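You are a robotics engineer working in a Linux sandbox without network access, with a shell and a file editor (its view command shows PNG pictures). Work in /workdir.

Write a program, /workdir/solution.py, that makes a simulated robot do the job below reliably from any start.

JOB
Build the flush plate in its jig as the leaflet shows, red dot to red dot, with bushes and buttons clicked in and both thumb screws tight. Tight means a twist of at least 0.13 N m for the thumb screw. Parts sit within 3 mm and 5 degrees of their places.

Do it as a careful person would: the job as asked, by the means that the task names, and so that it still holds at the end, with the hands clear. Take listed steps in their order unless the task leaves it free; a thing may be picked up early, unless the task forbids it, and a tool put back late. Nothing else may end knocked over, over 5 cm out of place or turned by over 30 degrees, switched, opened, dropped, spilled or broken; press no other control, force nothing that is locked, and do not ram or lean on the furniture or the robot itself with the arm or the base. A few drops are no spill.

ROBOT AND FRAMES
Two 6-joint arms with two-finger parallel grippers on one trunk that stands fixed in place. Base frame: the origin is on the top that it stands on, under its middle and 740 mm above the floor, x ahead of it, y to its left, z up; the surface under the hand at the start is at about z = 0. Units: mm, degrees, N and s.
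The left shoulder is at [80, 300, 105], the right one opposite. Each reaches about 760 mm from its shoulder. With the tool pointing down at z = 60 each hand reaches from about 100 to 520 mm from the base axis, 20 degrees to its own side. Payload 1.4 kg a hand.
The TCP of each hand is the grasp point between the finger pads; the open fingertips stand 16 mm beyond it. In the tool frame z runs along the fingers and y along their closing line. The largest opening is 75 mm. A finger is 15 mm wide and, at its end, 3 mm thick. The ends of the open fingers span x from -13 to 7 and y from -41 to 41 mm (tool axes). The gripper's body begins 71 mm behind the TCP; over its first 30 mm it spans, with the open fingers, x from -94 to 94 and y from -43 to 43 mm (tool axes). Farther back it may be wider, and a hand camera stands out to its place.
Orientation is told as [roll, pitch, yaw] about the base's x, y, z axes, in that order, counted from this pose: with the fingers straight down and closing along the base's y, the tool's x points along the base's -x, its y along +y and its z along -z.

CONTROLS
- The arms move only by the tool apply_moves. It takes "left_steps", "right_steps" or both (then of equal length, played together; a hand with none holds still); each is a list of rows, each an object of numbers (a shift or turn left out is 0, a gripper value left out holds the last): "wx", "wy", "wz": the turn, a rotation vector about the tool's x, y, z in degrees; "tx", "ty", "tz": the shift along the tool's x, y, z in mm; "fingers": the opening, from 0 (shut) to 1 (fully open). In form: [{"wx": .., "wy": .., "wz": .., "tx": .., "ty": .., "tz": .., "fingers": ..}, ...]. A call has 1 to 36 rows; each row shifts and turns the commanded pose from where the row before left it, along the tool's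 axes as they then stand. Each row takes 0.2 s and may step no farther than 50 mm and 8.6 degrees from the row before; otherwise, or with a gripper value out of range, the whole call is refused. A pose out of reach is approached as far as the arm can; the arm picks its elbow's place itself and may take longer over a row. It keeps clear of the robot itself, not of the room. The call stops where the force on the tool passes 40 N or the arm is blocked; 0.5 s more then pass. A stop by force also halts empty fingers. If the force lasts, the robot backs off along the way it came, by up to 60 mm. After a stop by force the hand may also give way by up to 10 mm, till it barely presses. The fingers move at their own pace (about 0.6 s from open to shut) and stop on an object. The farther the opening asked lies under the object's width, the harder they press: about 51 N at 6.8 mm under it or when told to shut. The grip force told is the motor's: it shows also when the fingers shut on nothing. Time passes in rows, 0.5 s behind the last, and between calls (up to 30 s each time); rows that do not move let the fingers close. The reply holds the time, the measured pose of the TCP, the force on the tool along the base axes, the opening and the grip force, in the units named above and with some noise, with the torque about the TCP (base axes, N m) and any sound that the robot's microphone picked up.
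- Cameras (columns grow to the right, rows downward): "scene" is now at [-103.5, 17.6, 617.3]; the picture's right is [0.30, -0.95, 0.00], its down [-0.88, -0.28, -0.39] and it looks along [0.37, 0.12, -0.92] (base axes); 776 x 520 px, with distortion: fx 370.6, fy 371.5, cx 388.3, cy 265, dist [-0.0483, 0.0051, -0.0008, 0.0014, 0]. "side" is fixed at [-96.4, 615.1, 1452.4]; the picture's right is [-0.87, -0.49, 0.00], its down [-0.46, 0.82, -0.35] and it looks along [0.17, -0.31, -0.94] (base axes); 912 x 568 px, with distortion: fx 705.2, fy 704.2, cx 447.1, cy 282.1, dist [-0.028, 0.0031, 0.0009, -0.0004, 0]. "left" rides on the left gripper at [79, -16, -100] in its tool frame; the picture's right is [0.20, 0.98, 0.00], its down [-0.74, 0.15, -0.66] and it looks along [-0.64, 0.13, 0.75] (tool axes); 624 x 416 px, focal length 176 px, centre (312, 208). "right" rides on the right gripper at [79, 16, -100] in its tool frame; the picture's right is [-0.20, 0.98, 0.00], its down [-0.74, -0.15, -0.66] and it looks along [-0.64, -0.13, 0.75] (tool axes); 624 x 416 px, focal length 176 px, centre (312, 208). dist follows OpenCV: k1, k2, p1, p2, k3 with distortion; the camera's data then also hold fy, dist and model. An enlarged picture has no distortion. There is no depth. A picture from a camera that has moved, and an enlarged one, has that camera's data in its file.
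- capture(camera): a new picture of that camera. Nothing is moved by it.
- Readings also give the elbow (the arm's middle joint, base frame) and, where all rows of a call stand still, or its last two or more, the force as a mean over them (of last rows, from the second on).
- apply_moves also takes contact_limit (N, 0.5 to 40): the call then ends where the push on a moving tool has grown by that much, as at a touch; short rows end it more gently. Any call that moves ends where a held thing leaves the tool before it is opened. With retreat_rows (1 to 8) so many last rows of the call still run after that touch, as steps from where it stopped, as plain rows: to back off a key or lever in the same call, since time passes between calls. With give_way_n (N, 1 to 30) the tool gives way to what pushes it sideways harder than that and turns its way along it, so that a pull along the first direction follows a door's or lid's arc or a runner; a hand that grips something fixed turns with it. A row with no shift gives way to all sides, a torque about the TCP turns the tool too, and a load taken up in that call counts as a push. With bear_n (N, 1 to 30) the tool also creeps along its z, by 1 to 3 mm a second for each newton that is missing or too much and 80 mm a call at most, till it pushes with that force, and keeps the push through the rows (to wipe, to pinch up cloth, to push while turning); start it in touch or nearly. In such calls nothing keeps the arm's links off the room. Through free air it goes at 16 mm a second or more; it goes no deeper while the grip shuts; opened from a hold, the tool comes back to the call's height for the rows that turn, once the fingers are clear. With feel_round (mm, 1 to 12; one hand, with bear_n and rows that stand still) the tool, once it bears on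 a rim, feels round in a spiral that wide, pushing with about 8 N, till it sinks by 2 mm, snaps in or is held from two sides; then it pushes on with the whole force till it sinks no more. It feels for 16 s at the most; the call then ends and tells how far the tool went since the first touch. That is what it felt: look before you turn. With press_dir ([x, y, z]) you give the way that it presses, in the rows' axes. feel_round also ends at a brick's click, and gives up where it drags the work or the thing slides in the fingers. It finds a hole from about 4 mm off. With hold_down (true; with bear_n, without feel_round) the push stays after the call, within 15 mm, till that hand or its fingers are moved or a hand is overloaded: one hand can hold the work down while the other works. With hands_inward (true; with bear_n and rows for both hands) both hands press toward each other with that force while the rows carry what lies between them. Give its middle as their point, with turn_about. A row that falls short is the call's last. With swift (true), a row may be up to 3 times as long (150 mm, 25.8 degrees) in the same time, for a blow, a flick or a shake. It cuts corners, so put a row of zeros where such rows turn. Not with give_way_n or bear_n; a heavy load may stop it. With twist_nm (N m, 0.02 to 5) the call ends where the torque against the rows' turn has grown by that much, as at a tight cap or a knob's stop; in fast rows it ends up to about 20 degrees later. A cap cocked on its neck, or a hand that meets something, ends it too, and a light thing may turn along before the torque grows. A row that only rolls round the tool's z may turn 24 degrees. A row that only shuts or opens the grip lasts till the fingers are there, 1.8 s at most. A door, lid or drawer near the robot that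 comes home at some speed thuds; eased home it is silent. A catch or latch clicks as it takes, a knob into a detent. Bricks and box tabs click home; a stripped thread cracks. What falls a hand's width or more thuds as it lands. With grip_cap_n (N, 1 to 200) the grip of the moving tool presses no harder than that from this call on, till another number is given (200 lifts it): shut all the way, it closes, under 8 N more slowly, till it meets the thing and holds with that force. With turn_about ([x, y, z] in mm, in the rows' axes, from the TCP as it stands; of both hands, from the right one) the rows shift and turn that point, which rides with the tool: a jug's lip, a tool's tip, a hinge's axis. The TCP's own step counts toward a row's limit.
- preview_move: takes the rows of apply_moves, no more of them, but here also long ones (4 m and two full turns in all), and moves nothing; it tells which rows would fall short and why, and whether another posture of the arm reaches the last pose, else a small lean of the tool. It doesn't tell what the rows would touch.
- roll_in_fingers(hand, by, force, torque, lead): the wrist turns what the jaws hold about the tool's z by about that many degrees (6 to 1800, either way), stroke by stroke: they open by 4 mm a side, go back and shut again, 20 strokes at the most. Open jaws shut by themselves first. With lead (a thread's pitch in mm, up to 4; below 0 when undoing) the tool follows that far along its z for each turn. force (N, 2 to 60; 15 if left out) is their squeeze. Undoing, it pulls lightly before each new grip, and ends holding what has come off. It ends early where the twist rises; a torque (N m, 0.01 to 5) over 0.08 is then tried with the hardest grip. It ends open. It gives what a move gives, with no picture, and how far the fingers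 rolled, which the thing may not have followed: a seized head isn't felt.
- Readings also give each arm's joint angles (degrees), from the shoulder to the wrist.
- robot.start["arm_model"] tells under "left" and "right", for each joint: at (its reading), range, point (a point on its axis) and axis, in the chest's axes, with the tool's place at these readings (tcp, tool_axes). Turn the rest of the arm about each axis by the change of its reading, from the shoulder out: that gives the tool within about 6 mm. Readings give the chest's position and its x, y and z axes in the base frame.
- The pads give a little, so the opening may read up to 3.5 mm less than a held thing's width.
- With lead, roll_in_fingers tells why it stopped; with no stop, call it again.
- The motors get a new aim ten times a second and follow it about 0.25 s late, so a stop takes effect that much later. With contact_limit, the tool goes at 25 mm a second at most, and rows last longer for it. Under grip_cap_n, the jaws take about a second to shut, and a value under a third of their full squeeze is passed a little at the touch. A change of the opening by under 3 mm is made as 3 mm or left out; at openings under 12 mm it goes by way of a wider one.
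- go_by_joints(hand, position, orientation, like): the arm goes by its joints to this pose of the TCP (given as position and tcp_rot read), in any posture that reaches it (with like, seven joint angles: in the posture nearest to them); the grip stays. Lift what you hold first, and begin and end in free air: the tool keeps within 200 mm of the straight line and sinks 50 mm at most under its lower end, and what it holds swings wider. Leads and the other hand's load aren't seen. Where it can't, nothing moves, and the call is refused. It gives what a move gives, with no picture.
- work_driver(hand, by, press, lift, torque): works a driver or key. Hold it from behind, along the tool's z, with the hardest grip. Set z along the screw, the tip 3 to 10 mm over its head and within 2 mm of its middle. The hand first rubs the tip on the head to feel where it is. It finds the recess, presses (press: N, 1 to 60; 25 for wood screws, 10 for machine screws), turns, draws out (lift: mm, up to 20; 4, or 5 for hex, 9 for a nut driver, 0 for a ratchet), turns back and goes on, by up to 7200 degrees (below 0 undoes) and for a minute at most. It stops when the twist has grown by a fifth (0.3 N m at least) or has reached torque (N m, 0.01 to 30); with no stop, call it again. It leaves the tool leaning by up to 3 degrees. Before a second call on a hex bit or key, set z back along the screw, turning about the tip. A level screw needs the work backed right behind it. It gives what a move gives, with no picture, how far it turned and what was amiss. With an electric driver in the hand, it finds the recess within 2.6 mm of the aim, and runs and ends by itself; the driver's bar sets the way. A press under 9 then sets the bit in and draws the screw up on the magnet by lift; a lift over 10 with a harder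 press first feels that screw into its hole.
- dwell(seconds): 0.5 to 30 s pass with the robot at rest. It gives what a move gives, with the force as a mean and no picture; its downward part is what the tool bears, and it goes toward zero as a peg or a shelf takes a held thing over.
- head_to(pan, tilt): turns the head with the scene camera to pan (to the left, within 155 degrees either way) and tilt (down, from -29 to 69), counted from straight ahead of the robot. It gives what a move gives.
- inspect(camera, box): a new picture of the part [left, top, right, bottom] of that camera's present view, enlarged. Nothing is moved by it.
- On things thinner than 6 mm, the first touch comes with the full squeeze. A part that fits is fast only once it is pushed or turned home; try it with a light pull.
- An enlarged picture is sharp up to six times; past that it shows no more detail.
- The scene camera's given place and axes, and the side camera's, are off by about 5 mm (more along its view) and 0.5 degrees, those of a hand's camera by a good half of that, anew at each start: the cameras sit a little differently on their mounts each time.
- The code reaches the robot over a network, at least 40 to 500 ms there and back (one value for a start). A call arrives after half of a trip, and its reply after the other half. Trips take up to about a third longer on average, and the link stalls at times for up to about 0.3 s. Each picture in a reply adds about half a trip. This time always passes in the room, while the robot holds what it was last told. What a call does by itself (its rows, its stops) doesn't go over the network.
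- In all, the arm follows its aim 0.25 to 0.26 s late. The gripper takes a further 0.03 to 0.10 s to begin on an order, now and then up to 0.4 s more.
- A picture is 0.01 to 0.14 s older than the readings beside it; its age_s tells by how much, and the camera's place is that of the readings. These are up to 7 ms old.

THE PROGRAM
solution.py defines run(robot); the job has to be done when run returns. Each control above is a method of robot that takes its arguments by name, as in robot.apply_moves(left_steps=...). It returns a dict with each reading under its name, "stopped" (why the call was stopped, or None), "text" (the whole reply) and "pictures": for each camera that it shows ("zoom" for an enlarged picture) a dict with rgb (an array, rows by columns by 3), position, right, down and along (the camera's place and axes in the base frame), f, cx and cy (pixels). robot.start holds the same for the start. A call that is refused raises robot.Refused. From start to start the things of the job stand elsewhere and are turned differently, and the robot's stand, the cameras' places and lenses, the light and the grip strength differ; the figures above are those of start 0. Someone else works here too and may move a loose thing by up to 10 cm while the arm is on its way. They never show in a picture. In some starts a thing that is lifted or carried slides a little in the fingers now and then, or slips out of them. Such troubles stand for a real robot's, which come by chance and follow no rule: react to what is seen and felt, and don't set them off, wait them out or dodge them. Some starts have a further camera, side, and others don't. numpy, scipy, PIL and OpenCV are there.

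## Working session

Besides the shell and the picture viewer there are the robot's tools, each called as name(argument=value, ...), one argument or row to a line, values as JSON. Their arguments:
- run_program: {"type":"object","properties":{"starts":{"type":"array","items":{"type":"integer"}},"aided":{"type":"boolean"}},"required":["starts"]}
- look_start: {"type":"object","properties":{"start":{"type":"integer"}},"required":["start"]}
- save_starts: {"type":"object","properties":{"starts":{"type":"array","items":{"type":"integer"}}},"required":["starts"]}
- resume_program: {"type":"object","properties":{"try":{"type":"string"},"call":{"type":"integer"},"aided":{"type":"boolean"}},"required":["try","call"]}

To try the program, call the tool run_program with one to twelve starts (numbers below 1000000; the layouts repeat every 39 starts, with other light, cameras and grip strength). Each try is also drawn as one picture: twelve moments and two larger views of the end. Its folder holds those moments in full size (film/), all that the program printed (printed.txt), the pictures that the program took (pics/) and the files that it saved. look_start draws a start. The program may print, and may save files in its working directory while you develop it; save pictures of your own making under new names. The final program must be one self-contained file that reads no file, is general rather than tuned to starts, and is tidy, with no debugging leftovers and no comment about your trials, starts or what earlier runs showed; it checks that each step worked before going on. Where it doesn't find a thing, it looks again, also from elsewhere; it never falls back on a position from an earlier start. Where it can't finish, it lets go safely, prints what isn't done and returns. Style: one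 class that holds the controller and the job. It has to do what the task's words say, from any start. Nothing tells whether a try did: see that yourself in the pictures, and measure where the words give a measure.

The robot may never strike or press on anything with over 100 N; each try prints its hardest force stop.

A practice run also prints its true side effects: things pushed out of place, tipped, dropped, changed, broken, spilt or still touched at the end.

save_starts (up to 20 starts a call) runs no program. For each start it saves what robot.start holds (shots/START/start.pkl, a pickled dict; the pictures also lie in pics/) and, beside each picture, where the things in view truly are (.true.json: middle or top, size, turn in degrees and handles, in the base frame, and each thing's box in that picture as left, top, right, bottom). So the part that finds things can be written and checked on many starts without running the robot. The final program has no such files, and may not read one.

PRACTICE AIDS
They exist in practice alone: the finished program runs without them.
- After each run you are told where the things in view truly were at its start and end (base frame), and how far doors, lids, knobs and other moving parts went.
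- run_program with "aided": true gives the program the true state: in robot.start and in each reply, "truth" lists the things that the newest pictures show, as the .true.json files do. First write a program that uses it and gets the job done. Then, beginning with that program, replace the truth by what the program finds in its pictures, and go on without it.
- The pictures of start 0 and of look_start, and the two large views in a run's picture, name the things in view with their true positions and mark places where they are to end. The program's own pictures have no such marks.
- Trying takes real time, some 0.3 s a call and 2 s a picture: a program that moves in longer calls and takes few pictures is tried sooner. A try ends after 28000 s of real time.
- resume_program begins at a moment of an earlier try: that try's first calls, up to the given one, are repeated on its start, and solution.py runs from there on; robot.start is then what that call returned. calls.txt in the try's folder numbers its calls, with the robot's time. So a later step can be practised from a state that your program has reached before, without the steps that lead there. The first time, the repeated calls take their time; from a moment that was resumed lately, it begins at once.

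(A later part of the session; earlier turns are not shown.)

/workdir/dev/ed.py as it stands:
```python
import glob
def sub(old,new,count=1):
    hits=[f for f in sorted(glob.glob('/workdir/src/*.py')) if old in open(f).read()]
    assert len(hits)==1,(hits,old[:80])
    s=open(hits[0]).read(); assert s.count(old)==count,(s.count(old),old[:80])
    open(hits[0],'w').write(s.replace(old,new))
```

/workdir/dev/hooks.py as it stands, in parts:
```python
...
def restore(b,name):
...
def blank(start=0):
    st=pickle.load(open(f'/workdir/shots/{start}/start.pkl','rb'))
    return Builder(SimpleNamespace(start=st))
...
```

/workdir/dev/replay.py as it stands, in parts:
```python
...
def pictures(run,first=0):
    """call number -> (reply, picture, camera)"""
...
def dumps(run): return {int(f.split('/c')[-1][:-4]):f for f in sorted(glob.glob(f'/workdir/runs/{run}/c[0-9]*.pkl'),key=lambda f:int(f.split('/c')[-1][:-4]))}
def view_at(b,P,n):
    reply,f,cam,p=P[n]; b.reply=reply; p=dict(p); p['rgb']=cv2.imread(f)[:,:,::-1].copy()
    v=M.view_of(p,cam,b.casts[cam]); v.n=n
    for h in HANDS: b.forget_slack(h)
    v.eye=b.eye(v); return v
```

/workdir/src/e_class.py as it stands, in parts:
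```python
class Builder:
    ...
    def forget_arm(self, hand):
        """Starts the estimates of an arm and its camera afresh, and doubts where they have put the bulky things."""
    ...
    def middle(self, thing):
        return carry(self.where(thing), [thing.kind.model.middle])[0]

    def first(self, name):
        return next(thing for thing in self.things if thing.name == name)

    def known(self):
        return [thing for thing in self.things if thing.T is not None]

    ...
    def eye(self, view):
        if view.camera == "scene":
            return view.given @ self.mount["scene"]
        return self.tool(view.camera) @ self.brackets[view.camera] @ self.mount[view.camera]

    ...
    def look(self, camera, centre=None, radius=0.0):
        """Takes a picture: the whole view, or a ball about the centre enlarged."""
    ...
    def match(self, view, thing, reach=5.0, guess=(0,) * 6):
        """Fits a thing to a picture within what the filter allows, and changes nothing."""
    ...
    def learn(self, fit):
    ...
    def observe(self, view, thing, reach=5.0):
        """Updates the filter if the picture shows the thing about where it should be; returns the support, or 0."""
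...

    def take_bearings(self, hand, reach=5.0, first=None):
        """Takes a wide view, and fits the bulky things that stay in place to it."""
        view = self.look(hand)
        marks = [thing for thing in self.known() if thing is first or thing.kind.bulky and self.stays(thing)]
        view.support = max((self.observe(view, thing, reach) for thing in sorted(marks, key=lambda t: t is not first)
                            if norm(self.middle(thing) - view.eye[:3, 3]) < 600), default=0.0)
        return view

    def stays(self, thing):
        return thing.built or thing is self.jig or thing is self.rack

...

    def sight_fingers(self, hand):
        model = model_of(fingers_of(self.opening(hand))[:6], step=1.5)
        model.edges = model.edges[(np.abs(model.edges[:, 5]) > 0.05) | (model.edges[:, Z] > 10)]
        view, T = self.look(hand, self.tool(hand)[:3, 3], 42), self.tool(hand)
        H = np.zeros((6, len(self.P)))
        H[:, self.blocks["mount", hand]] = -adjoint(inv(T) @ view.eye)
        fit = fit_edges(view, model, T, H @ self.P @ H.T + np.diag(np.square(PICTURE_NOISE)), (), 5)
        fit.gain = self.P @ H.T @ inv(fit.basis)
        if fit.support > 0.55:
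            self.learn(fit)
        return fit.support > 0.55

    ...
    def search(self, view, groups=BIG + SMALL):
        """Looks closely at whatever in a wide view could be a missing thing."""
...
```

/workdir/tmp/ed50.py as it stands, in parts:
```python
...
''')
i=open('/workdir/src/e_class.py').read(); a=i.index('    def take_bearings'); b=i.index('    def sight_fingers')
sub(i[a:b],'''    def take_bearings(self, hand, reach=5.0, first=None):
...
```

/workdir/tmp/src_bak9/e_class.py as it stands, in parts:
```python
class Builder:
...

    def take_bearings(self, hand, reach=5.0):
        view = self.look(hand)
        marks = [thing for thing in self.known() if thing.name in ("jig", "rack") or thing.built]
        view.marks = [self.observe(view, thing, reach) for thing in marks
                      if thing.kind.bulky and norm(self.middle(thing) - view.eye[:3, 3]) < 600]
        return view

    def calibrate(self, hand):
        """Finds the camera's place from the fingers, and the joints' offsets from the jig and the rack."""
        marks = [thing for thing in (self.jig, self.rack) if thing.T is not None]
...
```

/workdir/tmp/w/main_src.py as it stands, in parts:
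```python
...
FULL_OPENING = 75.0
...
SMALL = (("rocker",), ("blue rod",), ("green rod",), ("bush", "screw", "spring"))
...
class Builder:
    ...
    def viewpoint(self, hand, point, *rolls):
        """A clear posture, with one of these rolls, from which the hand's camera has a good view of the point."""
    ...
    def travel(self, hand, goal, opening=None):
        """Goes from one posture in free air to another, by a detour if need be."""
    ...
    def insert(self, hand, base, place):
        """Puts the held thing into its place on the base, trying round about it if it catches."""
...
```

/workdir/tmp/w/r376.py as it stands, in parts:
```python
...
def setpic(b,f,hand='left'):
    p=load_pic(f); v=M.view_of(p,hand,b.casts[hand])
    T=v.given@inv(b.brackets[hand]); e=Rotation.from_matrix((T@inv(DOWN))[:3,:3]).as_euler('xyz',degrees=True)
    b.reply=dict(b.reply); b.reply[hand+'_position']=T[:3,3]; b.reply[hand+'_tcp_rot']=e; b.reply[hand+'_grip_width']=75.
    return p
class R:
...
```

```bash
cd /workdir && cp tmp/src_bak10/* src/ && cat > tmp/w/e1.py <<'EOF'
import sys; sys.path.insert(0,'/workdir/dev')
from ed import sub
sub('''    def learn(self, fit):
        change = fit.gain @ fit.x
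        self.P = self.P - fit.gain @ (np.eye(6) - fit.covariance) @ fit.gain.T
        for thing in self.known():
''','''    def learn(self, fit):
        self.P = self.P - fit.gain @ (np.eye(6) - fit.covariance) @ fit.gain.T
        self.amend(fit.gain @ fit.x)

    def amend(self, change):
        for thing in self.known():
''')
sub('''            mark, sighted = marks[attempt % min(len(marks), 3)], False
            for roll in np.array([0, 65, -65]) + self.random.uniform(-25, 25) * (attempt > 0):
                self.travel(hand, self.viewpoint(hand, self.middle(mark), roll), FULL_OPENING)
                sighted = sighted or self.sight_fingers(hand)
                view = self.take_bearings(hand, 20, mark)
                if view.support < 0.76 - 0.03 * attempt:
                    break
                self.search(view, SMALL)
            else:
                self.calibrated.add(hand)
                return
            self.forget_arm(hand)
        raise RuntimeError(f"the {hand} camera does not find its bearings")
''','''            mark, sighted = marks[attempt % min(len(marks), 3)], False
            for roll in np.array([0, 65, -65]) + self.random.uniform(-25, 25) * (attempt > 0):
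                self.travel(hand, self.viewpoint(hand, self.middle(mark), roll), FULL_OPENING)
                sighted = sighted or self.sight_fingers(hand)
                view = self.look(hand)
                if not self.align(view, mark, 0.76 - 0.03 * attempt):
                    break
                self.search(self.take_bearings(hand, view, mark), SMALL)
            else:
                self.calibrated.add(hand)
                return
            self.forget_arm(hand)
        raise RuntimeError(f"the {hand} camera does not find its bearings")

    def align(self, view, mark, least):
        """Shifts the estimates to the joint offsets with which a mark fits a view best, if that has enough support."""
        block, found = self.blocks["offset", view.camera], []
        whiten = inv(cholesky(self.P[block, block]))
        for change in self.random.normal(size=(30, 6)) @ whiten @ self.P[block]:
            self.amend(change)
            fit = self.match(view, mark, 20)
            self.amend(-change)
            change += fit.gain @ fit.x
            found.append((fit.support - 0.004 * (norm(whiten @ change[block]) ** 2 + fit.x @ fit.x), change))
        self.amend(max(found, key=lambda entry: entry[0])[1])
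        return self.match(view, mark).support > least
''')
EOF
python3 tmp/w/e1.py && cd tmp/w && cat > m1.py <<'EOF'
from r376 import *
D='/workdir/runs/051_start406/pics/'
for zoom,wide,name in (('088','089','rack'),('092','093','jig'),('095','096','jig'),('099','100','rack'),('106','107','jig'),('109','110','rack')):
  for seed in (0,1):
    b=blank(16); restore(b,'/workdir/runs/051_start406/c65.pkl'); r=b.robot=R(b); CUR[0]=b; b.random=np.random.default_rng(seed)
    r.q=[setpic(b,D+zoom+'_zoom.png','right')]; ok=b.sight_fingers('right')
    r.q=[setpic(b,D+wide+'_right.png','right')]; N['calls']=int(wide); v=b.look('right'); mark=b.first(name)
    t=time.time(); N['fits']=[]; ok=b.align(v,mark,.76); fits=N['fits']
    print(wide,name,ok,'time',round(time.time()-t,1),' '.join('%.2f/%.0f'%(f.support,f.x@f.x) for f in sorted(fits[:-1],key=lambda f:-f.support)[:8]),'then %.2f'%fits[-1].support)
    print('   ','offset',b.offset['right'],[round(float(b.observe(v,m,8)),2) for m in (mark,b.jig,b.frame)],'offset',b.offset['right'])
EOF
python3 m1.py
```

```text
089 rack True time 1.1 0.91/7 0.91/6 0.91/5 0.91/3 0.91/3 0.91/3 0.91/6 0.91/8 then 0.91
    offset [-0.3  0.7  0.1  6.7 -0.7  1.5] [0.91, 0.86, 0.69] offset [-0.1  0.5  0.1  6.6 -0.6  1.4]
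089 rack True time 1.2 0.91/5 0.91/6 0.91/10 0.91/10 0.91/5 0.91/9 0.91/9 0.91/9 then 0.90
    offset [-0.7  0.6  0.6  6.1 -0.4  1.9] [0.91, 0.86, 0.69] offset [-0.5  0.3  0.6  6.  -0.4  1.7]
093 jig True time 1.2 0.77/7 0.75/2 0.75/6 0.68/2 0.67/4 0.67/5 0.67/23 0.67/4 then 0.94
    offset [-0.1  0.4  0.3  5.9 -0.7  0.7] [0.94, 0.93, 0.78] offset [-0.1  0.1  0.3  6.1 -0.7  0.7]
093 jig True time 1.2 0.73/4 0.73/7 0.72/5 0.72/5 0.71/7 0.68/5 0.67/3 0.66/9 then 0.94
    offset [ 0.  -0.2 -0.6  7.2 -1.3  1. ] [0.93, 0.93, 0.78] offset [ 0.1 -0.4 -0.6  7.3 -1.2  0.9]
096 jig True time 1.1 0.69/5 0.68/4 0.65/2 0.64/6 0.63/12 0.62/6 0.62/8 0.62/8 then 0.95
    offset [-0.2  0.5  0.4  5.6 -1.   1.2] [0.95, 0.95, 0.72] offset [-0.2  0.4  0.4  5.8 -0.6  1. ]
096 jig True time 1.2 0.62/3 0.60/14 0.59/12 0.57/14 0.56/20 0.56/11 0.56/7 0.56/5 then 0.95
    offset [-0.1 -0.5 -0.6  7.6 -0.5  0.8] [0.95, 0.95, 0.73] offset [ 0.1 -0.4 -0.6  7.4 -1.1  0.9]
100 rack True time 1.3 0.93/2 0.93/4 0.92/5 0.92/3 0.92/6 0.92/6 0.92/3 0.92/5 then 0.92
    offset [ 0.4  0.5 -0.   5.8 -1.2  1.1] [0.92, 0.88, 0.8] offset [ 0.3  0.5 -0.   5.9 -1.   1.1]
100 rack True time 1.3 0.93/3 0.93/5 0.93/5 0.93/7 0.93/5 0.93/5 0.93/4 0.92/7 then 0.93
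    offset [-0.1  0.  -0.2  6.  -0.9  1.4] [0.92, 0.88, 0.8] offset [-0.1  0.  -0.2  6.1 -1.   1.4]
107 jig True time 1.0 0.83/4 0.79/5 0.72/6 0.72/1 0.64/7 0.58/4 0.58/5 0.57/14 then 0.93
    offset [-0.2  0.6  0.4  5.6 -1.   1.4] [0.94, 0.93, 0.79] offset [-0.   0.3  0.3  5.8 -0.7  1. ]
107 jig True time 1.0 0.75/25 0.65/3 0.61/15 0.58/3 0.56/4 0.54/4 0.53/8 0.53/9 then 0.77
    offset [ 0.2  1.1  0.5  5.3 -1.8  0.1] [0.72, 0.78, 0.0] offset [-0.2  1.4  0.6  5.8 -1.8  0.2]
110 rack True time 1.1 0.89/4 0.89/5 0.89/9 0.89/9 0.89/6 0.89/4 0.89/4 0.89/1 then 0.89
    offset [ 0.3  0.7 -0.   5.9 -1.4  1.2] [0.89, 0.87, 0.69] offset [ 0.4  0.6 -0.   5.9 -1.2  1.2]
110 rack True time 1.2 0.89/5 0.89/7 0.89/4 0.89/4 0.89/3 0.88/7 0.88/6 0.88/8 then 0.90
    offset [-0.1  0.5  0.4  5.4 -1.1  1.7] [0.89, 0.87, 0.69] offset [-0.   0.4  0.4  5.4 -0.9  1.5]
```

```bash
cd /workdir && cat > tmp/w/e2.py <<'EOF'
import sys; sys.path.insert(0,'/workdir/dev')
from ed import sub
s=open('/workdir/src/e_class.py').read()
a=s.index('    def take_bearings('); b=s.index('    def stays(')
sub(s[a:b],'''    def take_bearings(self, hand, reach=5.0):
        """Takes a wide view, and fits the bulky things that stay in place to it."""
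        view = self.look(hand)
        for thing in self.known():
            if thing.kind.bulky and self.stays(thing) and norm(self.middle(thing) - view.eye[:3, 3]) < 600:
                self.observe(view, thing, reach)
        return view

''')
sub('''                view = self.look(hand)
                if not self.align(view, mark, 0.76 - 0.03 * attempt):
                    break
                self.search(self.take_bearings(hand, view, mark), SMALL)
''','''                if not self.align(self.look(hand), mark, 0.74 - 0.03 * attempt):
                    break
                self.search(self.take_bearings(hand, 20), SMALL)
''')
s=open('/workdir/src/e_class.py').read()
a=s.index('    def align('); b=s.index('    def sight_fingers(')
sub(s[a:b],'''    def align(self, view, mark, least):
        """Fits a mark to a view from many first guesses; returns whether the best fit was good enough to learn from."""
        gain, found = self.match(view, mark).gain, []
        for x in self.random.normal(size=(30, 6)):
            for reach in (20, 8):
                self.amend(gain @ x)
                fit = self.match(view, mark, reach)
                self.amend(gain @ -x)
                x = x + fit.x
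            found.append((fit.support - 0.004 * x @ x, x))
        merit, x = max(found, key=lambda entry: entry[0])
        if merit > least:
            self.amend(gain @ x)
        return merit > least and self.observe(view, mark)

''')
EOF
python3 tmp/w/e2.py && grep -n "take_bearings(.*,\|\.support\b" src/*.py | grep -v "fit\.\|kind\." ; cd tmp/w && cat > m1.py <<'EOF'
from r376 import *
D='/workdir/runs/051_start406/pics/'
for zoom,wide,name in (('088','089','rack'),('092','093','jig'),('095','096','jig'),('099','100','rack'),('106','107','jig'),('109','110','rack'),('095','096','plate')):
  for seed in (0,1):
    b=blank(16); restore(b,'/workdir/runs/051_start406/c65.pkl'); r=b.robot=R(b); CUR[0]=b; b.random=np.random.default_rng(seed)
    r.q=[setpic(b,D+zoom+'_zoom.png','right')]; ok=b.sight_fingers('right')
    r.q=[setpic(b,D+wide+'_right.png','right')]; N['calls']=int(wide); v=b.look('right'); mark=b.first(name)
    t=time.time(); N['fits']=fits=[]; ok=b.align(v,mark,.74)
    print(wide,name,ok,'time',round(time.time()-t,1),' '.join('%.2f/%.0f'%(f.support,f.x@f.x) for f in sorted(fits[2::2],key=lambda f:-f.support)[:8]))
    print('   ','offset',b.offset['right'],[round(float(b.observe(v,m,8)),2) for m in (mark,b.jig,b.frame)],'offset',b.offset['right'])
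EOF
python3 m1.py
```

```text
src/e_class.py:248:        if slid.support > steady.support + (0.08 if aside > 1.7 else 0.22) or steady.x @ steady.x > 40:
src/e_class.py:253:    def take_bearings(self, hand, reach=5.0):
src/e_class.py:277:                self.search(self.take_bearings(hand, 20), SMALL)
src/g_job.py:24:        view, middle = self.take_bearings(hand), self.middle(thing)
src/g_job.py:367:        above = max((0, 5), key=lambda above: self.match(view, thing, suppose(above)).support - 0.02 * above)
089 rack 0.9124018288162179 time 2.2 0.91/0 0.91/0 0.91/1 0.91/0 0.91/0 0.91/0 0.91/0 0.91/0
    offset [-1.3  0.   0.6  6.9 -0.3  2.5] [0.91, 0.85, 0.69] offset [-1.2 -0.1  0.6  6.9 -0.   2.5]
089 rack 0.912689808607963 time 2.1 0.92/1 0.91/0 0.91/0 0.91/2 0.91/0 0.91/0 0.91/0 0.91/1
    offset [-1.1  0.1  0.6  6.9 -0.3  2.4] [0.91, 0.85, 0.69] offset [-1.1 -0.1  0.6  6.8 -0.2  2.4]
093 jig 0.9349079134636491 time 2.4 0.96/4 0.94/1 0.94/0 0.94/0 0.94/0 0.94/0 0.93/0 0.93/0
    offset [-0.1  0.   0.2  6.3 -0.8  1.1] [0.93, 0.93, 0.78] offset [-0.1  0.   0.2  6.3 -0.8  1.1]
093 jig 0.9165800399034277 time 2.4 0.95/1 0.94/0 0.94/1 0.94/1 0.94/1 0.93/1 0.93/1 0.91/7
    offset [-0.2 -0.1  0.2  6.5 -0.8  1.3] [0.93, 0.93, 0.78] offset [-0.2 -0.1  0.2  6.5 -0.8  1.3]
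096 jig 0.943318949715032 time 2.5 0.95/0 0.95/6 0.95/8 0.94/5 0.94/6 0.94/0 0.93/0 0.93/1
    offset [-0.3  0.1  0.3  6.3 -0.5  1.1] [0.95, 0.95, 0.73] offset [-0.3  0.1  0.3  6.3 -0.5  1.1]
096 jig 0.8368118784645024 time 2.5 0.95/1 0.95/1 0.92/1 0.92/6 0.88/3 0.54/2 0.54/1 0.54/2
    offset [-0.6 -0.1  0.3  6.5 -0.1  1.3] [0.95, 0.95, 0.72] offset [-0.6 -0.1  0.3  6.5 -0.1  1.3]
100 rack 0.9198251873053236 time 2.5 0.93/0 0.93/0 0.93/0 0.93/3 0.93/6 0.92/0 0.92/0 0.92/0
    offset [-0.4  0.   0.4  5.9 -1.1  1.8] [0.92, 0.88, 0.81] offset [-0.4 -0.   0.4  5.9 -1.   1.8]
100 rack 0.9200962385398128 time 2.6 0.93/0 0.93/0 0.93/0 0.93/0 0.93/0 0.93/0 0.93/2 0.93/5
    offset [-0.3  0.1  0.4  5.8 -1.2  1.7] [0.92, 0.88, 0.81] offset [-0.3  0.   0.4  5.8 -1.1  1.7]
107 jig 0.8754368277209608 time 2.2 0.94/1 0.93/2 0.93/1 0.84/3 0.77/11 0.77/27 0.75/2 0.72/16
    offset [-0.2  0.2  0.3  6.2 -0.3  1. ] [0.92, 0.92, 0.79] offset [-0.2  0.1  0.3  6.1 -0.4  1. ]
107 jig 0.9247939715410408 time 2.1 0.80/4 0.77/2 0.76/6 0.76/19 0.75/14 0.75/5 0.73/2 0.73/9
    offset [-0.3  0.   0.3  6.2 -0.5  1.1] [0.93, 0.93, 0.79] offset [-0.2  0.   0.3  6.2 -0.5  1.1]
110 rack 0.884063839821692 time 2.3 0.90/0 0.90/0 0.89/0 0.89/0 0.89/0 0.89/0 0.89/0 0.89/0
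    offset [-0.5  0.1  0.4  6.  -1.1  2. ] [0.89, 0.87, 0.69] offset [-0.5 -0.1  0.4  6.  -0.8  2. ]
110 rack 0.8916747906904399 time 2.2 0.90/0 0.90/0 0.90/0 0.90/0 0.90/0 0.89/0 0.89/0 0.89/0
    offset [-0.4  0.1  0.4  6.  -1.4  1.9] [0.89, 0.87, 0.69] offset [-0.4 -0.1  0.4  6.1 -1.1  1.9]
096 plate 0.7575402129801507 time 2.8 0.78/0 0.78/1 0.74/1 0.68/0 0.66/0 0.66/1 0.60/3 0.59/7
    offset [-0.4  0.1  0.3  6.2 -0.6  1.2] [0.8, 0.92, 0.72] offset [-0.2  0.1  0.3  6.1 -0.6  0.9]
096 plate 0.7834695407648532 time 2.9 0.79/0 0.79/2 0.78/0 0.78/1 0.77/2 0.73/2 0.69/1 0.69/1
    offset [-0.  -0.3  0.3  7.  -0.5  0.7] [0.79, 0.92, 0.73] offset [-0.3  0.1  0.3  6.2 -0.5  1. ]
```

```bash
cd /workdir/tmp/w && cat > m2.py <<'EOF'
from r376 import *
import re
for run in sorted(glob.glob('/workdir/runs/'+sys.argv[1]+'_start*')):
    run=run.split('/')[-1]
    L=open(f'/workdir/runs/{run}/log.txt').read().split('\n'); P=pictures(run); Dm=dumps(run)
    done=set()
    for i,l in enumerate(L):
        m=re.match(r'\[ *(\d+) .*CALIBRATE (\w+)',l)
        if not m or m[2] in done: continue
        n,hand=int(m[1]),m[2]; done.add(hand)
        b=blank(0); restore(b,Dm[max(k for k in Dm if k<=n)]); r=b.robot=R(b); CUR[0]=b
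        out=[]; last=None; first=True
        for l2 in L[i+1:]:
            if 'CALIBRATED' in l2 or 'FORGET' in l2: break
            m2=re.match(r'\[ *(\d+) .*see \w (jig|rack|frame|plate) .*sup ([\d.]+)',l2)
            if not m2 or int(m2[1])==last or int(m2[1]) not in P or 'zoom' in P[int(m2[1])][1]: continue
            last=k=int(m2[1])
            if first:
                reply,f,cam,p=P[k-1]; p=dict(p); p['rgb']=cv2.imread(f)[:,:,::-1].copy(); b.reply=reply; r.q=[p]; b.sight_fingers(hand); first=False
            v=view_at(b,P,k); ok=b.align(v,b.first(m2[2]),.74)
            for t in (b.jig,b.rack):
                if t.T is not None and norm(b.middle(t)-v.eye[:3,3])<600: b.observe(v,t,20)
            out.append(f'{m2[2]} {m2[3]}->{float(ok):.2f}')
        e=blank(0); restore(e,Dm[max(Dm)])
        print(run,hand,out,b.offset[hand],'end',e.offset[hand],flush=True)
EOF
mkdir -p ../w2 && cp r376.py m2.py ../w2/ && (cd ../w2 && timeout 560 python3 m2.py 048 > out.txt 2>&1 &) ; timeout 560 python3 m2.py 051; sleep 5; cat ../w2/out.txt
```

```text
Traceback (most recent call last):
  File "/workdir/tmp/w/m2.py", line 11, in <module>
    b=blank(0); restore(b,Dm[max(k for k in Dm if k<=n)]); r=b.robot=R(b); CUR[0]=b
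                             ~~~^^^^^^^^^^^^^^^^^^^^^^^
ValueError: max() iterable argument is empty
```

```bash
cd /workdir/tmp/w && sed -i 's/^        b=blank(0); restore(b,Dm\[max(k for k in Dm if k<=n)\])/        if min(Dm)>n: continue\n&/' m2.py && cp m2.py ../w2/ && pkill -f m2.py; (cd ../w2 && timeout 560 python3 m2.py 048 > out.txt 2>&1 &) ; timeout 560 python3 m2.py 051; sleep 15; cat ../w2/out.txt
```

```text
051_start376 left ['jig 0.80->0.85', 'jig 0.68->0.81', 'jig 0.71->0.89'] [ 0.8  0.3  0.1 -4.9 -0.6 -2.4] end [ 0.2  0.4 -0.2 -4.5 -0.1 -2.1]
051_start390 right ['rack 0.91->0.96', 'rack 0.96->0.97', 'rack 0.90->0.90'] [ 0.5  0.1  0.3  3.5 -1.6  0.7] end [ 0.5  0.3 -0.3  3.9 -1.5  0.8]
051_start392 left ['jig 0.72->0.85'] [ 0.6  0.3  0.2  1.4 -0.9 -2.6] end [ 0.5  0.6  0.3  1.  -1.5 -2.1]
051_start406 left ['jig 0.87->0.87', 'jig 0.86->0.86', 'jig 0.87->0.87'] [ 0.2 -0.1  0.2  2.1 -0.6 -1.2] end [-0.   0.4  0.1  2.7 -0.7 -1.2]
051_start406 right ['rack 0.64->0.91'] [-1.   0.   0.5  6.6 -0.1  2.3] end [0. 0. 0. 0. 0. 0.]
051_start411 left ['jig 0.87->0.87', 'jig 0.88->0.88', 'jig 0.86->0.86'] [ 0.2  0.1  0.2 -0.1 -0.6  0.2] end [ 0.2  0.6  0.7 -0.5 -0.8  0.1]
051_start411 right ['rack 0.85->0.85', 'rack 0.93->0.93', 'rack 0.93->0.93'] [-0.8  0.   0.3  0.2  0.9 -0.3] end [-0.5  0.4  0.6 -0.5  1.1 -0.5]
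051_start413 left ['jig 0.87->0.87', 'jig 0.90->0.90', 'jig 0.89->0.89'] [ 0.2 -0.4  0.  -0.9  1.  -1.1] end [-0.1  0.1  0.3 -1.4  0.9 -0.9]
051_start413 right ['rack 0.93->0.94', 'rack 0.93->0.93', 'rack 0.91->0.93'] [ 0.3  0.3  0.4  3.6 -0.8 -2.4] end [ 0.2  0.4  0.2  3.6 -0.6 -2.4]
051_start414 left ['jig 0.87->0.87', 'jig 0.89->0.88', 'jig 0.90->0.90'] [ 0.  -0.3  0.2  3.1  0.4 -0.5] end [ 0.1  0.4  0.1  3.4  0.  -0.8]
051_start414 right ['rack 0.96->0.96', 'rack 0.97->0.98', 'rack 0.95->0.95'] [ 0.2  0.1  0.   2.7 -0.9  1.5] end [0. 0. 0. 0. 0. 0.]
051_start416 left ['plate 0.80->0.80', 'plate 0.83->0.83', 'plate 0.81->0.81'] [ 0.5  0.2  0.1  1.1 -0.4 -0.5] end [0. 0. 0. 0. 0. 0.]
051_start420 left ['jig 0.87->0.87', 'jig 0.88->0.88', 'jig 0.87->0.87'] [-0.2 -0.1  0.4  3.4 -0.2 -1.6] end [-0.1  0.5  0.4  3.8 -0.4 -2. ]
051_start420 right ['rack 0.87->0.88', 'rack 0.90->0.89', 'rack 0.93->0.94'] [-0.5 -0.7  0.2  0.9 -0.8  0.7] end [ 0.1 -0.3  0.4  0.3 -1.1  0.2]
051_start425 left ['jig 0.88->0.88', 'jig 0.86->0.86', 'jig 0.86->0.86'] [ 0.4 -0.4  0.1 -0.8 -0.3 -0. ] end [ 0.1 -0.1  0.6 -1.7 -0.3  0.2]
051_start425 right ['rack 0.93->0.93', 'rack 0.91->0.91', 'rack 0.92->0.92'] [-0.7 -0.4  0.5  0.7  1.4 -0. ] end [-0.7 -0.1  0.5  0.5  1.7 -0. ]
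```

```bash
cd /workdir && grep -n "SETBACK\|SINK\|STEP\|DONE" runs/051_start414/log.txt | cut -c1-200 | head -30; n=$(grep -n "SINK.*rod False" runs/051_start414/log.txt | head -1 | cut -d: -f1); sed -n "$((n-26)),$((n+32))p" runs/051_start414/log.txt | cut -c1-210
```

```text
1:[   0    0.0] STEP survey 
54:[  34   49.5] DONE survey lost []
56:[  34   49.5] STEP fit frame
92:[  62   93.7] SINK frame True from [ 0.5  0.1 12.9] to [-0.2  0.  -0.5] early 0.0
99:[  67   97.7] DONE fit frame True [ 0.4 -0.4 -0.3] tilt 0.1 yaw -0.0
101:[  67   97.7] STEP fit bush
132:[  91  134.4] SINK bush False from [-0.1 -0.5  9.4] to [2.8 2.6 7.1] early 0.0
140:[  97  144.2] SINK bush True from [-0.3 -0.5 10. ] to [0.8 1.7 0.9] early 0.0
153:[ 111  154.9] DONE fit bush True [-0.   0.1  0.2] tilt 0.7 yaw -0.4
155:[ 111  154.9] STEP fit bush
184:[ 133  186.6] SINK bush True from [ 0.5 -0.4  9.4] to [ 0.5 -0.2  1.5] early 0.0
197:[ 147  197.2] DONE fit bush True [-0.1 -0.1  0.3] tilt 0.3 yaw 0.7
199:[ 147  197.2] STEP fit blue rod
248:[ 183  289.9] SINK blue rod False from [-0.  -0.7 28.6] to [ 3.2  1.9 11.2] early 6.0
252:[ 186  292.6] SETBACK put in a blue rod : the blue rod or its place is not seen
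270:[ 200  314.6] SETBACK put in a blue rod : the left arm falls short
277:[ 204  318.1] STEP fit blue rod
419:[ 309  519.0] SETBACK put in a blue rod : no blue rod is found
427:[ 314  523.2] STEP fit blue rod
551:[ 407  707.8] SETBACK put in a blue rod : no blue rod is found
561:[ 412  711.9] STEP fit blue rod
725:[ 529  933.0] SETBACK put in a blue rod : no blue rod is found
733:[ 534  937.1] STEP fit blue rod
858:[ 629 1126.2] SETBACK put in a blue rod : no blue rod is found
866:[ 634 1130.3] STEP fit blue rod
991:[ 727 1318.3] SETBACK put in a blue rod : no blue rod is found
999:[ 732 1322.4] STEP fit blue rod
1127:[ 828 1511.7] SETBACK put in a blue rod : no blue rod is found
1137:[ 833 1515.8] STEP fit blue rod
1290:[ 943 1723.2] SETBACK put in a blue rod : no blue rod is found
[ 163  247.6] see l jig  OK sup 0.92 seen 0.81 chi 1.4 d [ 0.5  0.9  2.1  0.2  0.3 -0.3] [295.3 280.9  -0.1] tilt 0.1 yaw -89.9
[ 163  247.6] see l rack  OK sup 0.94 seen 0.84 chi 4.5 d [ 1.4  1.5 -1.8  0.1  0.4  0.5] [320.1 -73.2   0.1] tilt 0.2 yaw -80.8
[ 163  247.6] see l frame  OK sup 0.88 seen 0.95 chi 0.3 d [-0.1  0.1 -0.1  0.  -0.   0. ] [295.6 280.7  17.5] tilt 0.0 yaw -90.1
[ 164  247.6] see l blue rod  OK sup 0.79 seen 1.00 chi 1.7 d [-1.9  0.4  0.3  0.1 -0.5 -0.1] [149.8 186.8   7. ] tilt 80.2 yaw -120.3
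[ 165  247.6]   apply l 1  f=38 -> [136.5 158.4  70.3] F [0.  0.5 0.3] w 38.9 0.0  
[ 167  251.8]   apply l 5   -> [129.5 165.3  36.2] F [ 0.6 -0.6  1.8] w 38.9 0.0  
[ 168  254.1] see l blue rod  OK sup 0.82 seen 1.00 chi 0.9 d [-2.  -0.5 -0.   0.  -0.1 -0.3] [149.8 186.8   7. ] tilt 80.1 yaw -120.3
[ 169  254.1]   apply l 5 {'contact_limit': 12}  -> [129.2 165.3  16.4] F [ 0.6 -0.4  0.4] w 38.9 0.0  
[ 170  256.6]   apply l 1 {'grip_cap_n': 30} f=0 -> [129.7 165.7  15.5] F [ 0.  -1.6  0.6] w 12.6 28.2  
[ 171  258.8]   apply l 4   -> [130.2 165.7  31.7] F [-0.1  3.4 -0.4] w 12.6 27.9  
[ 172  260.5] see l blue rod held OK sup 0.84 seen 0.69 chi 0.8 d [-0.9 -0.1 -0.4 -0.2  0.7 -0.6] [150.3 186.9  23.1] tilt 80.5 yaw -120.4
[ 173  260.5]   apply l 24   -> [285.8 338.3 115. ] F [-1.2 -1.8  0.5] w 12.6 28.0  
[ 174  266.9] see l jig  OK sup 0.92 seen 0.38 chi 1.1 d [-0.4  1.3  0.4  0.4 -0.1  0.1] [295.3 280.9  -0.1] tilt 0.1 yaw -89.9
[ 174  266.9] see l rack  NO sup 0.00 seen 0.00 chi 0.0 d [0. 0. 0. 0. 0. 0.] [320.  -73.3   0.1] tilt 0.2 yaw -80.8
[ 174  266.9] see l frame  OK sup 0.75 seen 0.94 chi 0.7 d [ 0.1  0.  -0.2 -0.1  0.  -0. ] [295.7 280.6  17.5] tilt 0.0 yaw -90.1
[ 175  266.9] see l frame  OK sup 0.78 seen 0.92 chi 1.0 d [-0.1 -0.2  0.1  0.1  0.1  0. ] [295.7 280.6  17.5] tilt 0.0 yaw -90.1
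[ 175  266.9] see l blue rod held OK sup 0.93 seen 0.69 chi 1.0 d [ 0.5  0.  -0.1  0.1  0.1 -1.2] [294.8 342.7  90.5] tilt 0.6 yaw 28.4
[ 176  266.9]   apply l 5   -> [287.8 338.9  87.4] F [0.7 2.1 1.3] w 12.6 28.0  
[ 177  270.0] see l frame  OK sup 0.65 seen 0.91 chi 2.4 d [ 0.6  0.6  0.   0.1  0.1 -0. ] [295.7 280.6  17.5] tilt 0.1 yaw -90.1
[ 177  270.0] see l blue rod held OK sup 0.90 seen 0.68 chi 0.3 d [ 0.  -0.   0.  -0.1 -0.   0.3] [296.4 344.5  63.1] tilt 0.2 yaw 30.6
[ 178  270.0]   apply l 1   -> [287.  336.1  84.3] F [1.3 0.5 0. ] w 12.6 28.0  
[ 179  271.7]   apply l 4   -> [286.8 336.1  78.2] F [-3.3  1.5  6. ] w 12.6 27.1  
[ 180  273.3]   apply l 4   -> [288.5 337.6  76.8] F [-4.  -0.3  7.3] w 12.6 28.0  
[ 181  275.0]   apply l 28   -> [289.5 337.8  71. ] F [ 4.1 -0.2  0.4] w 12.6 27.6  
[ 182  281.4]   apply l 5   -> [289.8 337.8  68.5] F [-4.  -0.6  5.5] w 12.6 28.1  
[ 183  283.3]   apply l 29   -> [289.9 338.4  67.1] F [-6.9 -3.8  4.6] w 12.6 28.6  
[ 183  289.9] SINK blue rod False from [-0.  -0.7 28.6] to [ 3.2  1.9 11.2] early 6.0
[ 184  289.9]   apply l 4   -> [285.1 338.6  82.8] F [ 0.6  0.5 -3.1] w 12.6 28.5  
[ 185  291.6]   apply l 1   -> [285.6 337.9  86.4] F [ 1.3 -0.1 -1.2] w 12.6 28.0  
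[ 186  292.6] see l frame  NO sup 0.19 seen 0.90 chi 0.3 d [ 0.2  0.3  0.2  0.1 -0.  -0. ] [295.7 280.6  17.5] tilt 0.1 yaw -90.1
[ 186  292.6] SETBACK put in a blue rod : the blue rod or its place is not seen
[ 187  292.6]   apply l 1  f=0 -> [285.6 337.8  86.5] F [ 0.4  0.7 -2.2] w 12.6 28.2  
[ 188  294.3]   apply l 1   -> [285.7 337.8  86.6] F [ 0.7  0.3 -2. ] w 12.6 28.1  
[ 189  295.3]   apply l 4   -> [282.  335.4 110.4] F [ 0.  -0.5 -3.4] w 12.6 28.0  
[ 190  297.0] NOSLID blue rod 0.46 chi 5 -> 0.61 aside 0.6 [-0.9  0.1  0.7 -0.3  9.8  0.3]
[ 190  297.0] see l blue rod held OK sup 0.46 seen 0.67 chi 4.6 d [-0.9  0.1  0.2  0.9  0.5  0.5] [290.3 340.8  86.4] tilt 2.4 yaw 29.6
[ 191  297.0]   apply l 14   -> [323.3 474.7  63. ] F [-1.  -1.5  5.7] w 12.6 28.7  {'heard': 'pop'}
[ 192  301.4]   apply l 1   -> [323.6 475.1  56.3] F [-5.5 -0.4 11.4] w 12.6 27.5  
[ 193  302.4] see l jig  OK sup 0.48 seen 0.86 chi 0.3 d [ 0.5  1.1  0.1  0.1 -0.2  0.1] [295.3 280.8  -0.1] tilt 0.1 yaw -89.9
[ 193  302.4] see l rack  NO sup 0.00 seen 0.00 chi 0.0 d [0. 0. 0. 0. 0. 0.] [320.  -73.4   0.1] tilt 0.2 yaw -80.8
[ 193  302.4] see l frame  NO sup 0.21 seen 0.94 chi 0.3 d [-0.1 -0.2  0.1  0.1 -0.1 -0. ] [295.7 280.5  17.5] tilt 0.1 yaw -90.1
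[ 194  302.4]   apply l 5   -> [317.1 476.4  40.9] F [-4.   0.  19.7] w 12.6 28.6  
[ 195  305.0]   apply l 4   -> [317.8 475.9  39.7] F [-1.5  2.1 24.8] w 12.6 28.0  
[ 196  306.6]   apply l 7   -> [317.6 475.7  36. ] F [-2.5  1.9 33.1] w 12.6 28.1  
[ 197  308.9]   apply l 1   -> [317.4 476.5  39.2] F [-9.8 -3.8 25.7] w 12.6 27.7  
[ 198  309.9]   apply l 1  f=23 -> [317.5 480.2  39.7] F [-5.7 -0.6 26.5] w 22.5 0.0  
[ 199  311.0]   apply l 5   -> [315.5 479.6  46.4] F [3.8 4.9 9.1] w 22.5 0.0  
[ 200  313.0]   apply l 4   -> [336.9 476.2  59.1] F [-1.8 -0.3 -0.8] w 22.7 0.1  
[ 200  314.6] SETBACK put in a blue rod : the left arm falls short
[ 201  314.6]   apply l 1   -> [337.  476.1  59.1] F [-0.7 -0.2 -1.6] w 22.7 0.2  
[ 202  315.7]   apply l 1   -> [338.4 476.7  78.9] F [-2.9  0.1 -1.5] w 22.7 0.0  
[ 203  316.7]   apply l 1  f=75 -> [339.1 476.8  81.4] F [-0.8  0.1 -1.3] w 75.0 0.0  
[ 204  318.1] see l jig  OK sup 0.63 seen 0.78 chi 0.9 d [ 0.2 -1.7  1.  -0.1 -0.1 -0.3] [295.3 280.8  -0.1] tilt 0.1 yaw -89.9
[ 204  318.1] see l rack  NO sup 0.00 seen 0.00 chi 0.0 d [0. 0. 0. 0. 0. 0.] [320.  -73.4   0.1] tilt 0.2 yaw -80.8
[ 204  318.1] see l frame  NO sup 0.18 seen 0.97 chi 0.7 d [ 0.2 -0.2  0.2  0.  -0.1 -0. ] [295.7 280.5  17.5] tilt 0.1 yaw -90.1
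[ 204  318.1] STEP fit blue rod
[ 204  318.1] PLAN blue rod [318.4 470.    7. ] tilt 80.0 yaw 0.0 left cost 5.4 rise 6 w 14 q [ 25.  44.  79.  83.  11. -22.] tilt 27 
[ 205  318.1]   apply l 1  f=75 -> [327.6 473.1  69.7] F [ 2.6  1.6 -0.1] w 75.0 0.0  
[ 206  320.4] see l jig  OK sup 0.53 seen 0.82 chi 1.0 d [-0.4 -0.6 -0.8 -0.1  0.2 -0.2] [295.3 280.8  -0.1] tilt 0.1 yaw -89.9
```

```bash
cd /workdir && grep -h "SINK.*rod" runs/04[3-9]_start*/log.txt runs/05*_start*/log.txt | sed 's/.*SINK//' | awk '{print}' | python3 -c "
import sys,re,collections
rows=[]
for l in sys.stdin:
    m=re.match(r' (\w+ rod) (\w+) from \[(.*)\] to \[(.*)\] early ([\d.]+)',l)
    rows.append((m[2],float(m[5]),float(m[4].split()[2])))
print(collections.Counter((a,b) for a,b,c in rows))
print('False:',sorted((b,c) for a,b,c in rows if a=='False'))
print('True high:',sorted((b,c) for a,b,c in rows if a=='True' and c>b+1.3))
"
```

```text
Counter({('True', 12.0): 52, ('True', 14.5): 42, ('True', 6.0): 24, ('False', 6.0): 2, ('False', 12.0): 1, ('False', 14.5): 1})
False: [(6.0, 10.6), (6.0, 11.2), (12.0, 24.9), (14.5, 22.8)]
True high: [(6.0, 7.4), (6.0, 7.6), (6.0, 7.7), (12.0, 13.5), (14.5, 16.2)]
```

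```bash
cd /workdir && python3 - <<'EOF'
import glob,re
for f in sorted(glob.glob('runs/0[3-5]*_start*/log.txt')):
    L=open(f).read().split('\n')
    for i,l in enumerate(L):
        if 'apply' in l and re.search('left the|leaves|slipped|lost',l):
            step=[x for x in L[:i] if 'STEP' in x][-1].split('STEP')[1]
            grip=[x for x in L[:i] if 'f=0' in x][-1]
            g=re.search(r'-> (\[.*?\])',grip)[1]
            jig=[x for x in L[:i] if re.search(r'see \w jig',x)][-1]
            print(f.split('/')[1],step,'grip@',grip[:13],g,'lost@',l[:13],re.search(r'apply \w \d+',l)[0],re.search(r'-> (\[.*?\])',l)[1],'jig',re.findall(r'\[.*?\]',jig)[-1],l[-60:])
EOF
sed -n 56,120p runs/051_start416/log.txt | cut -c1-190
```

```text
040_start132  fit plate grip@ [ 392  498.4] [474.  444.1  19. ] lost@ [ 395  500.9] apply l 21 [426.5 399.1  99.8] jig [298.4 173.3  -0.3]  left the tool; the commanded pose is now the measured one'}
040_start139  fit frame grip@ [ 253  333.0] [402.9 435.7  25.3] lost@ [ 256  335.9] apply l 21 [402.4 172.6  80.7] jig [407.1 200.1  -0. ]  left the tool; the commanded pose is now the measured one'}
042_start192  fit plate grip@ [ 418  516.9] [408.  322.   22.9] lost@ [ 421  519.4] apply l 10 [349.  217.8 138.6] jig [245.  229.8   0.1]  left the tool; the commanded pose is now the measured one'}
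043_start200  fit large button grip@ [ 758 1227.2] [372.  121.4  22.6] lost@ [ 759 1228.7] apply l 5 [372.6 121.   55.7] jig [244.7 329.5  -0.2]  left the tool; the commanded pose is now the measured one'}
044_start252  fit large button grip@ [ 680 1190.8] [484.  278.5  21.7] lost@ [ 681 1192.2] apply l 4 [484.3 279.4  40.4] jig [294.7 279.6  -0.1]  left the tool; the commanded pose is now the measured one'}
044_start252  fit large button grip@ [ 701 1214.5] [479.1 279.2  23.7] lost@ [ 704 1217.5] apply l 8 [477.6 279.3  43.8] jig [294.7 279.7  -0.1]  left the tool; the commanded pose is now the measured one'}
045_start305  fit small button grip@ [ 734 1276.0] [371.5  47.2  20.9] lost@ [ 737 1279.3] apply l 10 [351.4  93.8 162.3] jig [295.4 279.7  -0.2]  left the tool; the commanded pose is now the measured one'}
045_start308  fit frame grip@ [  50   76.9] [154.4 561.2  24.2] lost@ [  53   79.7] apply l 18 [321.2 399.1  67.8] jig [245.6 129.8  -0.1]  left the tool; the commanded pose is now the measured one'}
048_start352  fit plate grip@ [ 479  621.7] [502.3 628.6  22.3] lost@ [ 482  624.3] apply l 20 [500.1 625.5  38.1] jig [294.9 280.4  -0.1]  left the tool; the commanded pose is now the measured one'}
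051_start396  fit frame grip@ [  79  125.0] [195.5 529.9  27. ] lost@ [  82  127.7] apply l 30 [263.4 464.8  49.7] jig [294.8  79.8  -0.1]  left the tool; the commanded pose is now the measured one'}
051_start396  fit plate grip@ [ 500  676.9] [492.4 441.9  20. ] lost@ [ 503  679.6] apply l 14 [441.6 225.8  83.1] jig [294.9  79.5  -0.2]  left the tool; the commanded pose is now the measured one'}
051_start416  fit frame grip@ [ 111  160.3] [164.3 -42.2  23.5] lost@ [ 114  163.2] apply r 12 [ 294.2 -333.6   73.9] jig [ 295.3 -321.1    0. ]  left the tool; the commanded pose is now the measured one'}
[  58   77.3] see s screw  OK sup 0.78 seen 1.00 chi 4.5 d [ 18.7 -19.5  -5.5   0.    0.    0.3] [ 323.4 -498.8   29.1] tilt 90.1 yaw 55.4
[  59   77.3] recognise 59 [ 382. -372.] bush -> None  
[  60   77.3] recognise 60 [ 382. -356.] bush -> None  
[  61   77.3] recognise 61 [ 382. -316.] bush -> None  screw:0.21(0.29,0) screw:0.21(0.29,0) screw:0.20(0.22,1)
[  63   90.1] see s jig  OK sup 0.85 seen 1.00 chi 0.3 d [-0.   0.2  0.3  0.   0.   0. ] [ 293.8 -323.1    0. ] tilt 0.1 yaw -90.3
[  65   93.7] see s jig  OK sup 0.81 seen 0.72 chi 0.2 d [ 0.2  0.2 -0.1  0.  -0.   0. ] [ 293.9 -323.2    0. ] tilt 0.1 yaw -90.3
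[  66   93.7] recognise 66 [ 112. -494.] green rod -> green rod [ 112.  -495.3    7. ] tilt 80.8 yaw -160.7 green rod:0.84(0.81,0)
[  66   93.7] see s green rod  OK sup 0.87 seen 0.91 chi 0.2 d [-3.6 -3.   1.  -0.   0.1  0.1] [ 112.  -495.2    7. ] tilt 80.9 yaw -160.7
[  67   93.7] recognise 67 [ 256. -794.] bush -> None  spring:0.36(0.24,0) spring:0.36(0.27,0) spring:0.31(0.28,0)
[  68   93.7] recognise 68 [  84. -736.] bush -> None  spring:0.43(0.24,0) spring:0.39(0.24,0) bush:0.31(0.30,0)
[  69   93.7] recognise 69 [  68. -712.] bush -> None  spring:0.39(0.24,0) spring:0.36(0.24,0) bush:0.32(0.31,0)
[  70   93.7] recognise 70 [  56. -730.] bush -> None  spring:0.40(0.24,0) spring:0.39(0.23,0) spring:0.32(0.24,0)
[  71   93.7] recognise 71 [ 382. -472.] bush -> None  
[  72   93.7] recognise 72 [ 302. -842.] bush -> None  spring:0.44(0.37,0) spring:0.42(0.33,0) spring:0.40(0.38,0)
[  73   93.7] recognise 73 [   -6. -1012.] bush -> None  spring:0.38(0.47,1) spring:0.35(0.38,0) spring:0.32(0.33,0)
[  74   93.7] recognise 74 [   10. -1010.] bush -> None  screw:0.24(0.33,0) screw:0.23(0.33,0) screw:0.22(0.32,0)
[  74   93.7] CALIBRATE right
[  75   93.7]   apply r 6  f=75 -> [ 258.4 -319.7  154.5] F [2.1 0.2 1.1] w 75.0 0.0  
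[  77  106.9] see r jig  OK sup 0.87 seen 0.99 chi 1.3 d [-5.4 -7.1 -2.5 -3.1  0.6  0.3] [ 295.  -321.6    0. ] tilt 0.1 yaw -90.1
[  78  106.9] recognise 78 [ 368. -636.] rocker -> rocker [ 372.6 -645.4    4.4] tilt 1.1 yaw -62.8 rocker:0.78(0.82,1) rocker:0.72(0.71,1)
[  78  106.9] see r rocker  OK sup 0.74 seen 1.00 chi 0.2 d [-0.9  0.4  0.9  0.4  0.   0. ] [ 372.8 -645.2    4.4] tilt 1.5 yaw -62.8
[  79  106.9] recognise 79 [ 322. -604.] bush -> None  spring:0.55(0.57,1) bush:0.53(0.57,0) spring:0.51(0.50,0)
[  80  106.9] recognise 80 [ 322. -654.] bush -> None  spring:0.55(0.52,1) bush:0.54(0.56,0) bush:0.52(0.56,0)
[  81  106.9] recognise 81 [ 148. -408.] bush -> screw [ 144.4 -402.7   11.2] tilt 90.3 yaw -10.6 screw:0.56(0.45,0) screw:0.55(0.47,0) bush:0.51(0.63,0)
[  82  106.9] recognise 82 [ 382. -650.] bush -> None  spring:0.40(0.25,0) spring:0.37(0.25,0) bush:0.32(0.30,0)
[  83  106.9] recognise 83 [ 350. -606.] bush -> None  spring:0.46(0.29,0) screw:0.46(0.44,0) spring:0.41(0.29,0)
[  84  106.9] recognise 84 [ 382. -486.] bush -> None  spring:0.34(0.20,0) spring:0.28(0.20,0) screw:0.09(0.25,0)
[  85  106.9] recognise 85 [ 360. -648.] bush -> None  spring:0.46(0.26,0) spring:0.41(0.28,0) screw:0.32(0.34,0)
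[  86  106.9] recognise 86 [ 330. -546.] bush -> None  screw:0.37(0.36,0) screw:0.36(0.39,0) screw:0.35(0.38,0)
[  87  106.9]   apply r 13  f=75 -> [ 276.5 -302.6  154.5] F [-0.8 -0.2 -0.5] w 75.0 0.0  
[  88  125.1] see r jig  OK sup 0.87 seen 0.93 chi 0.4 d [-0.7 -0.7 -0.  -0.2 -0.   0.4] [ 295.  -321.5    0. ] tilt 0.1 yaw -90.1
[  89  125.1] recognise 89 [ 380. -154.] bush -> None  spring:0.35(0.21,0) spring:0.34(0.21,0) spring:0.31(0.28,0)
[  90  125.1]   apply r 23  f=75 -> [ 275.3 -336.9  157.3] F [-0.4  0.1 -0.1] w 75.0 0.2  
[  91  132.9] see r jig  OK sup 0.88 seen 0.96 chi 0.4 d [-1.7  1.4  0.6  0.2  0.3 -0.2] [ 295.3 -321.2    0. ] tilt 0.1 yaw -90.1
[  92  132.9] recognise 92 [ 144. -408.] bush -> screw [ 144.6 -402.8   11.1] tilt 90.1 yaw -10.8 screw:0.69(0.70,0) screw:0.68(0.65,0) screw:0.66(0.64,0)
[  93  132.9] recognise 93 [ 222. -490.] bush -> None  spring:0.37(0.23,0) spring:0.35(0.22,0) spring:0.30(0.23,0)
[  94  132.9] recognise 94 [ 374. -656.] bush -> None  screw:0.35(0.33,0) screw:0.34(0.31,0) bush:0.34(0.27,0)
[  95  132.9] recognise 95 [ 358. -604.] bush -> None  spring:0.43(0.24,0) spring:0.39(0.23,0) spring:0.36(0.22,0)
[  96  132.9] recognise 96 [ 212. -422.] bush -> None  spring:0.45(0.35,0) spring:0.44(0.33,0) screw:0.41(0.62,1)
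[  97  132.9] recognise 97 [ 320. -660.] bush -> None  screw:0.50(0.55,0) screw:0.48(0.49,0) screw:0.41(0.56,0)
[  98  132.9] recognise 98 [ 212. -374.] bush -> None  
[  99  132.9] recognise 99 [ 320. -572.] bush -> None  screw:0.47(0.45,0) screw:0.46(0.43,0) screw:0.45(0.45,0)
[  99  132.9] CALIBRATED right
[ 100  132.9]   apply r 11  f=75 -> [ 352.  -442.6  153.1] F [-4.6  3.1 -4.1] w 75.0 0.0  
[ 101  147.6] see r jig  OK sup 0.89 seen 1.00 chi 0.3 d [-0.   0.1  0.8  0.  -0.1 -0.1] [ 295.3 -321.2    0. ] tilt 0.1 yaw -90.1
[ 101  147.6] recognise 101 [ 260. -720.] jig -> rack [ 265.2 -640.9    0. ] tilt 0.0 yaw -90.0 rack:0.88(0.79,1) rack:0.81(0.79,1) rack:0.81(0.65,1)
[ 102  147.6] see r rack  OK sup 0.97 seen 1.00 chi 0.2 d [-0.  -0.2  0.5 -0.  -0.  -0. ] [ 265.1 -640.8    0.1] tilt 0.1 yaw -90.0
[ 102  147.6] DONE survey lost []
[ 102  147.6] DUMP c102.pkl
[ 102  147.6] STEP fit frame
[ 102  147.6] PLAN frame [163.1 -16.2   0.1] tilt 0.0 yaw -96.5 right cost 2.4 rise 6 w 7 q [ 59.  12. 115.  53.   0. -66.] tilt 0 
[ 103  147.6]   apply r 14  f=75 -> [168.7 -42.1  79. ] F [ 2.6  2.8 -0.9] w 75.0 0.0  
[ 104  153.2] see r jig  OK sup 0.86 seen 0.66 chi 1.2 d [-2.9 -1.6 -3.3 -0.4  0.8  0.1] [ 295.3 -321.1    0. ] tilt 0.1 yaw -90.0
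[ 105  153.2] see r frame  OK sup 0.81 seen 0.97 chi 0.3 d [ 0.6  0.1  0.2 -0.  -0.  -0. ] [163.1 -16.3   0.1] tilt 0.0 yaw -96.5
[ 106  153.2]   apply r 1  f=25 -> [168.3 -42.6  78.8] F [-0.8 -0.3 -1. ] w 24.8 0.0  
[ 108  155.8]   apply r 4   -> [164.4 -40.2  43.7] F [0.9 0.5 0.6] w 24.8 0.0  
[ 109  157.8] see r frame  OK sup 0.82 seen 0.95 chi 0.2 d [-0.1 -0.4 -0.  -0.1  0.   0.1] [163.1 -16.3   0.1] tilt 0.0 yaw -96.5
[ 110  157.8]   apply r 4 {'contact_limit': 12}  -> [164.1 -41.7  24.3] F [2.7 3.7 1. ] w 24.8 0.1  
[ 111  160.3]   apply r 1 {'grip_cap_n': 60} f=0 -> [164.3 -42.2  23.5] F [-0.5  0.2  0.5] w 6.5 56.7  
[ 112  161.5]   apply r 4   -> [163.4 -43.7  43.4] F [-0.5 -1.1 -2.7] w 6.5 56.4  
[ 113  163.2] see r frame held OK sup 0.81 seen 0.92 chi 1.4 d [-0.1  0.9  0.1 -0.1  0.3 -0. ] [162.7 -18.5  19.7] tilt 1.0 yaw -96.6
[ 114  163.2]   apply r 12   -> [ 294.2 -333.6   73.9] F [ 0.1  0.6 -0.7] w 0.0 43.9 stopped in row 12 (right hand): the held thing left the tool; the commanded pose is now the measured one 
[ 114  167.4] SETBACK put in a frame : stopped in row 12 (right hand): the held thing left the tool; the commanded pose is now the measured one
[ 115  167.4]   apply r 1  f=0 -> [ 294.4 -333.6   73.8] F [-0.7  0.1 -0.8] w 0.0 43.9  
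[ 116  168.5]   apply r 1  f=12 -> [ 294.4 -333.5   73.8] F [0.3 0.4 0.3] w 12.1 0.0  
```

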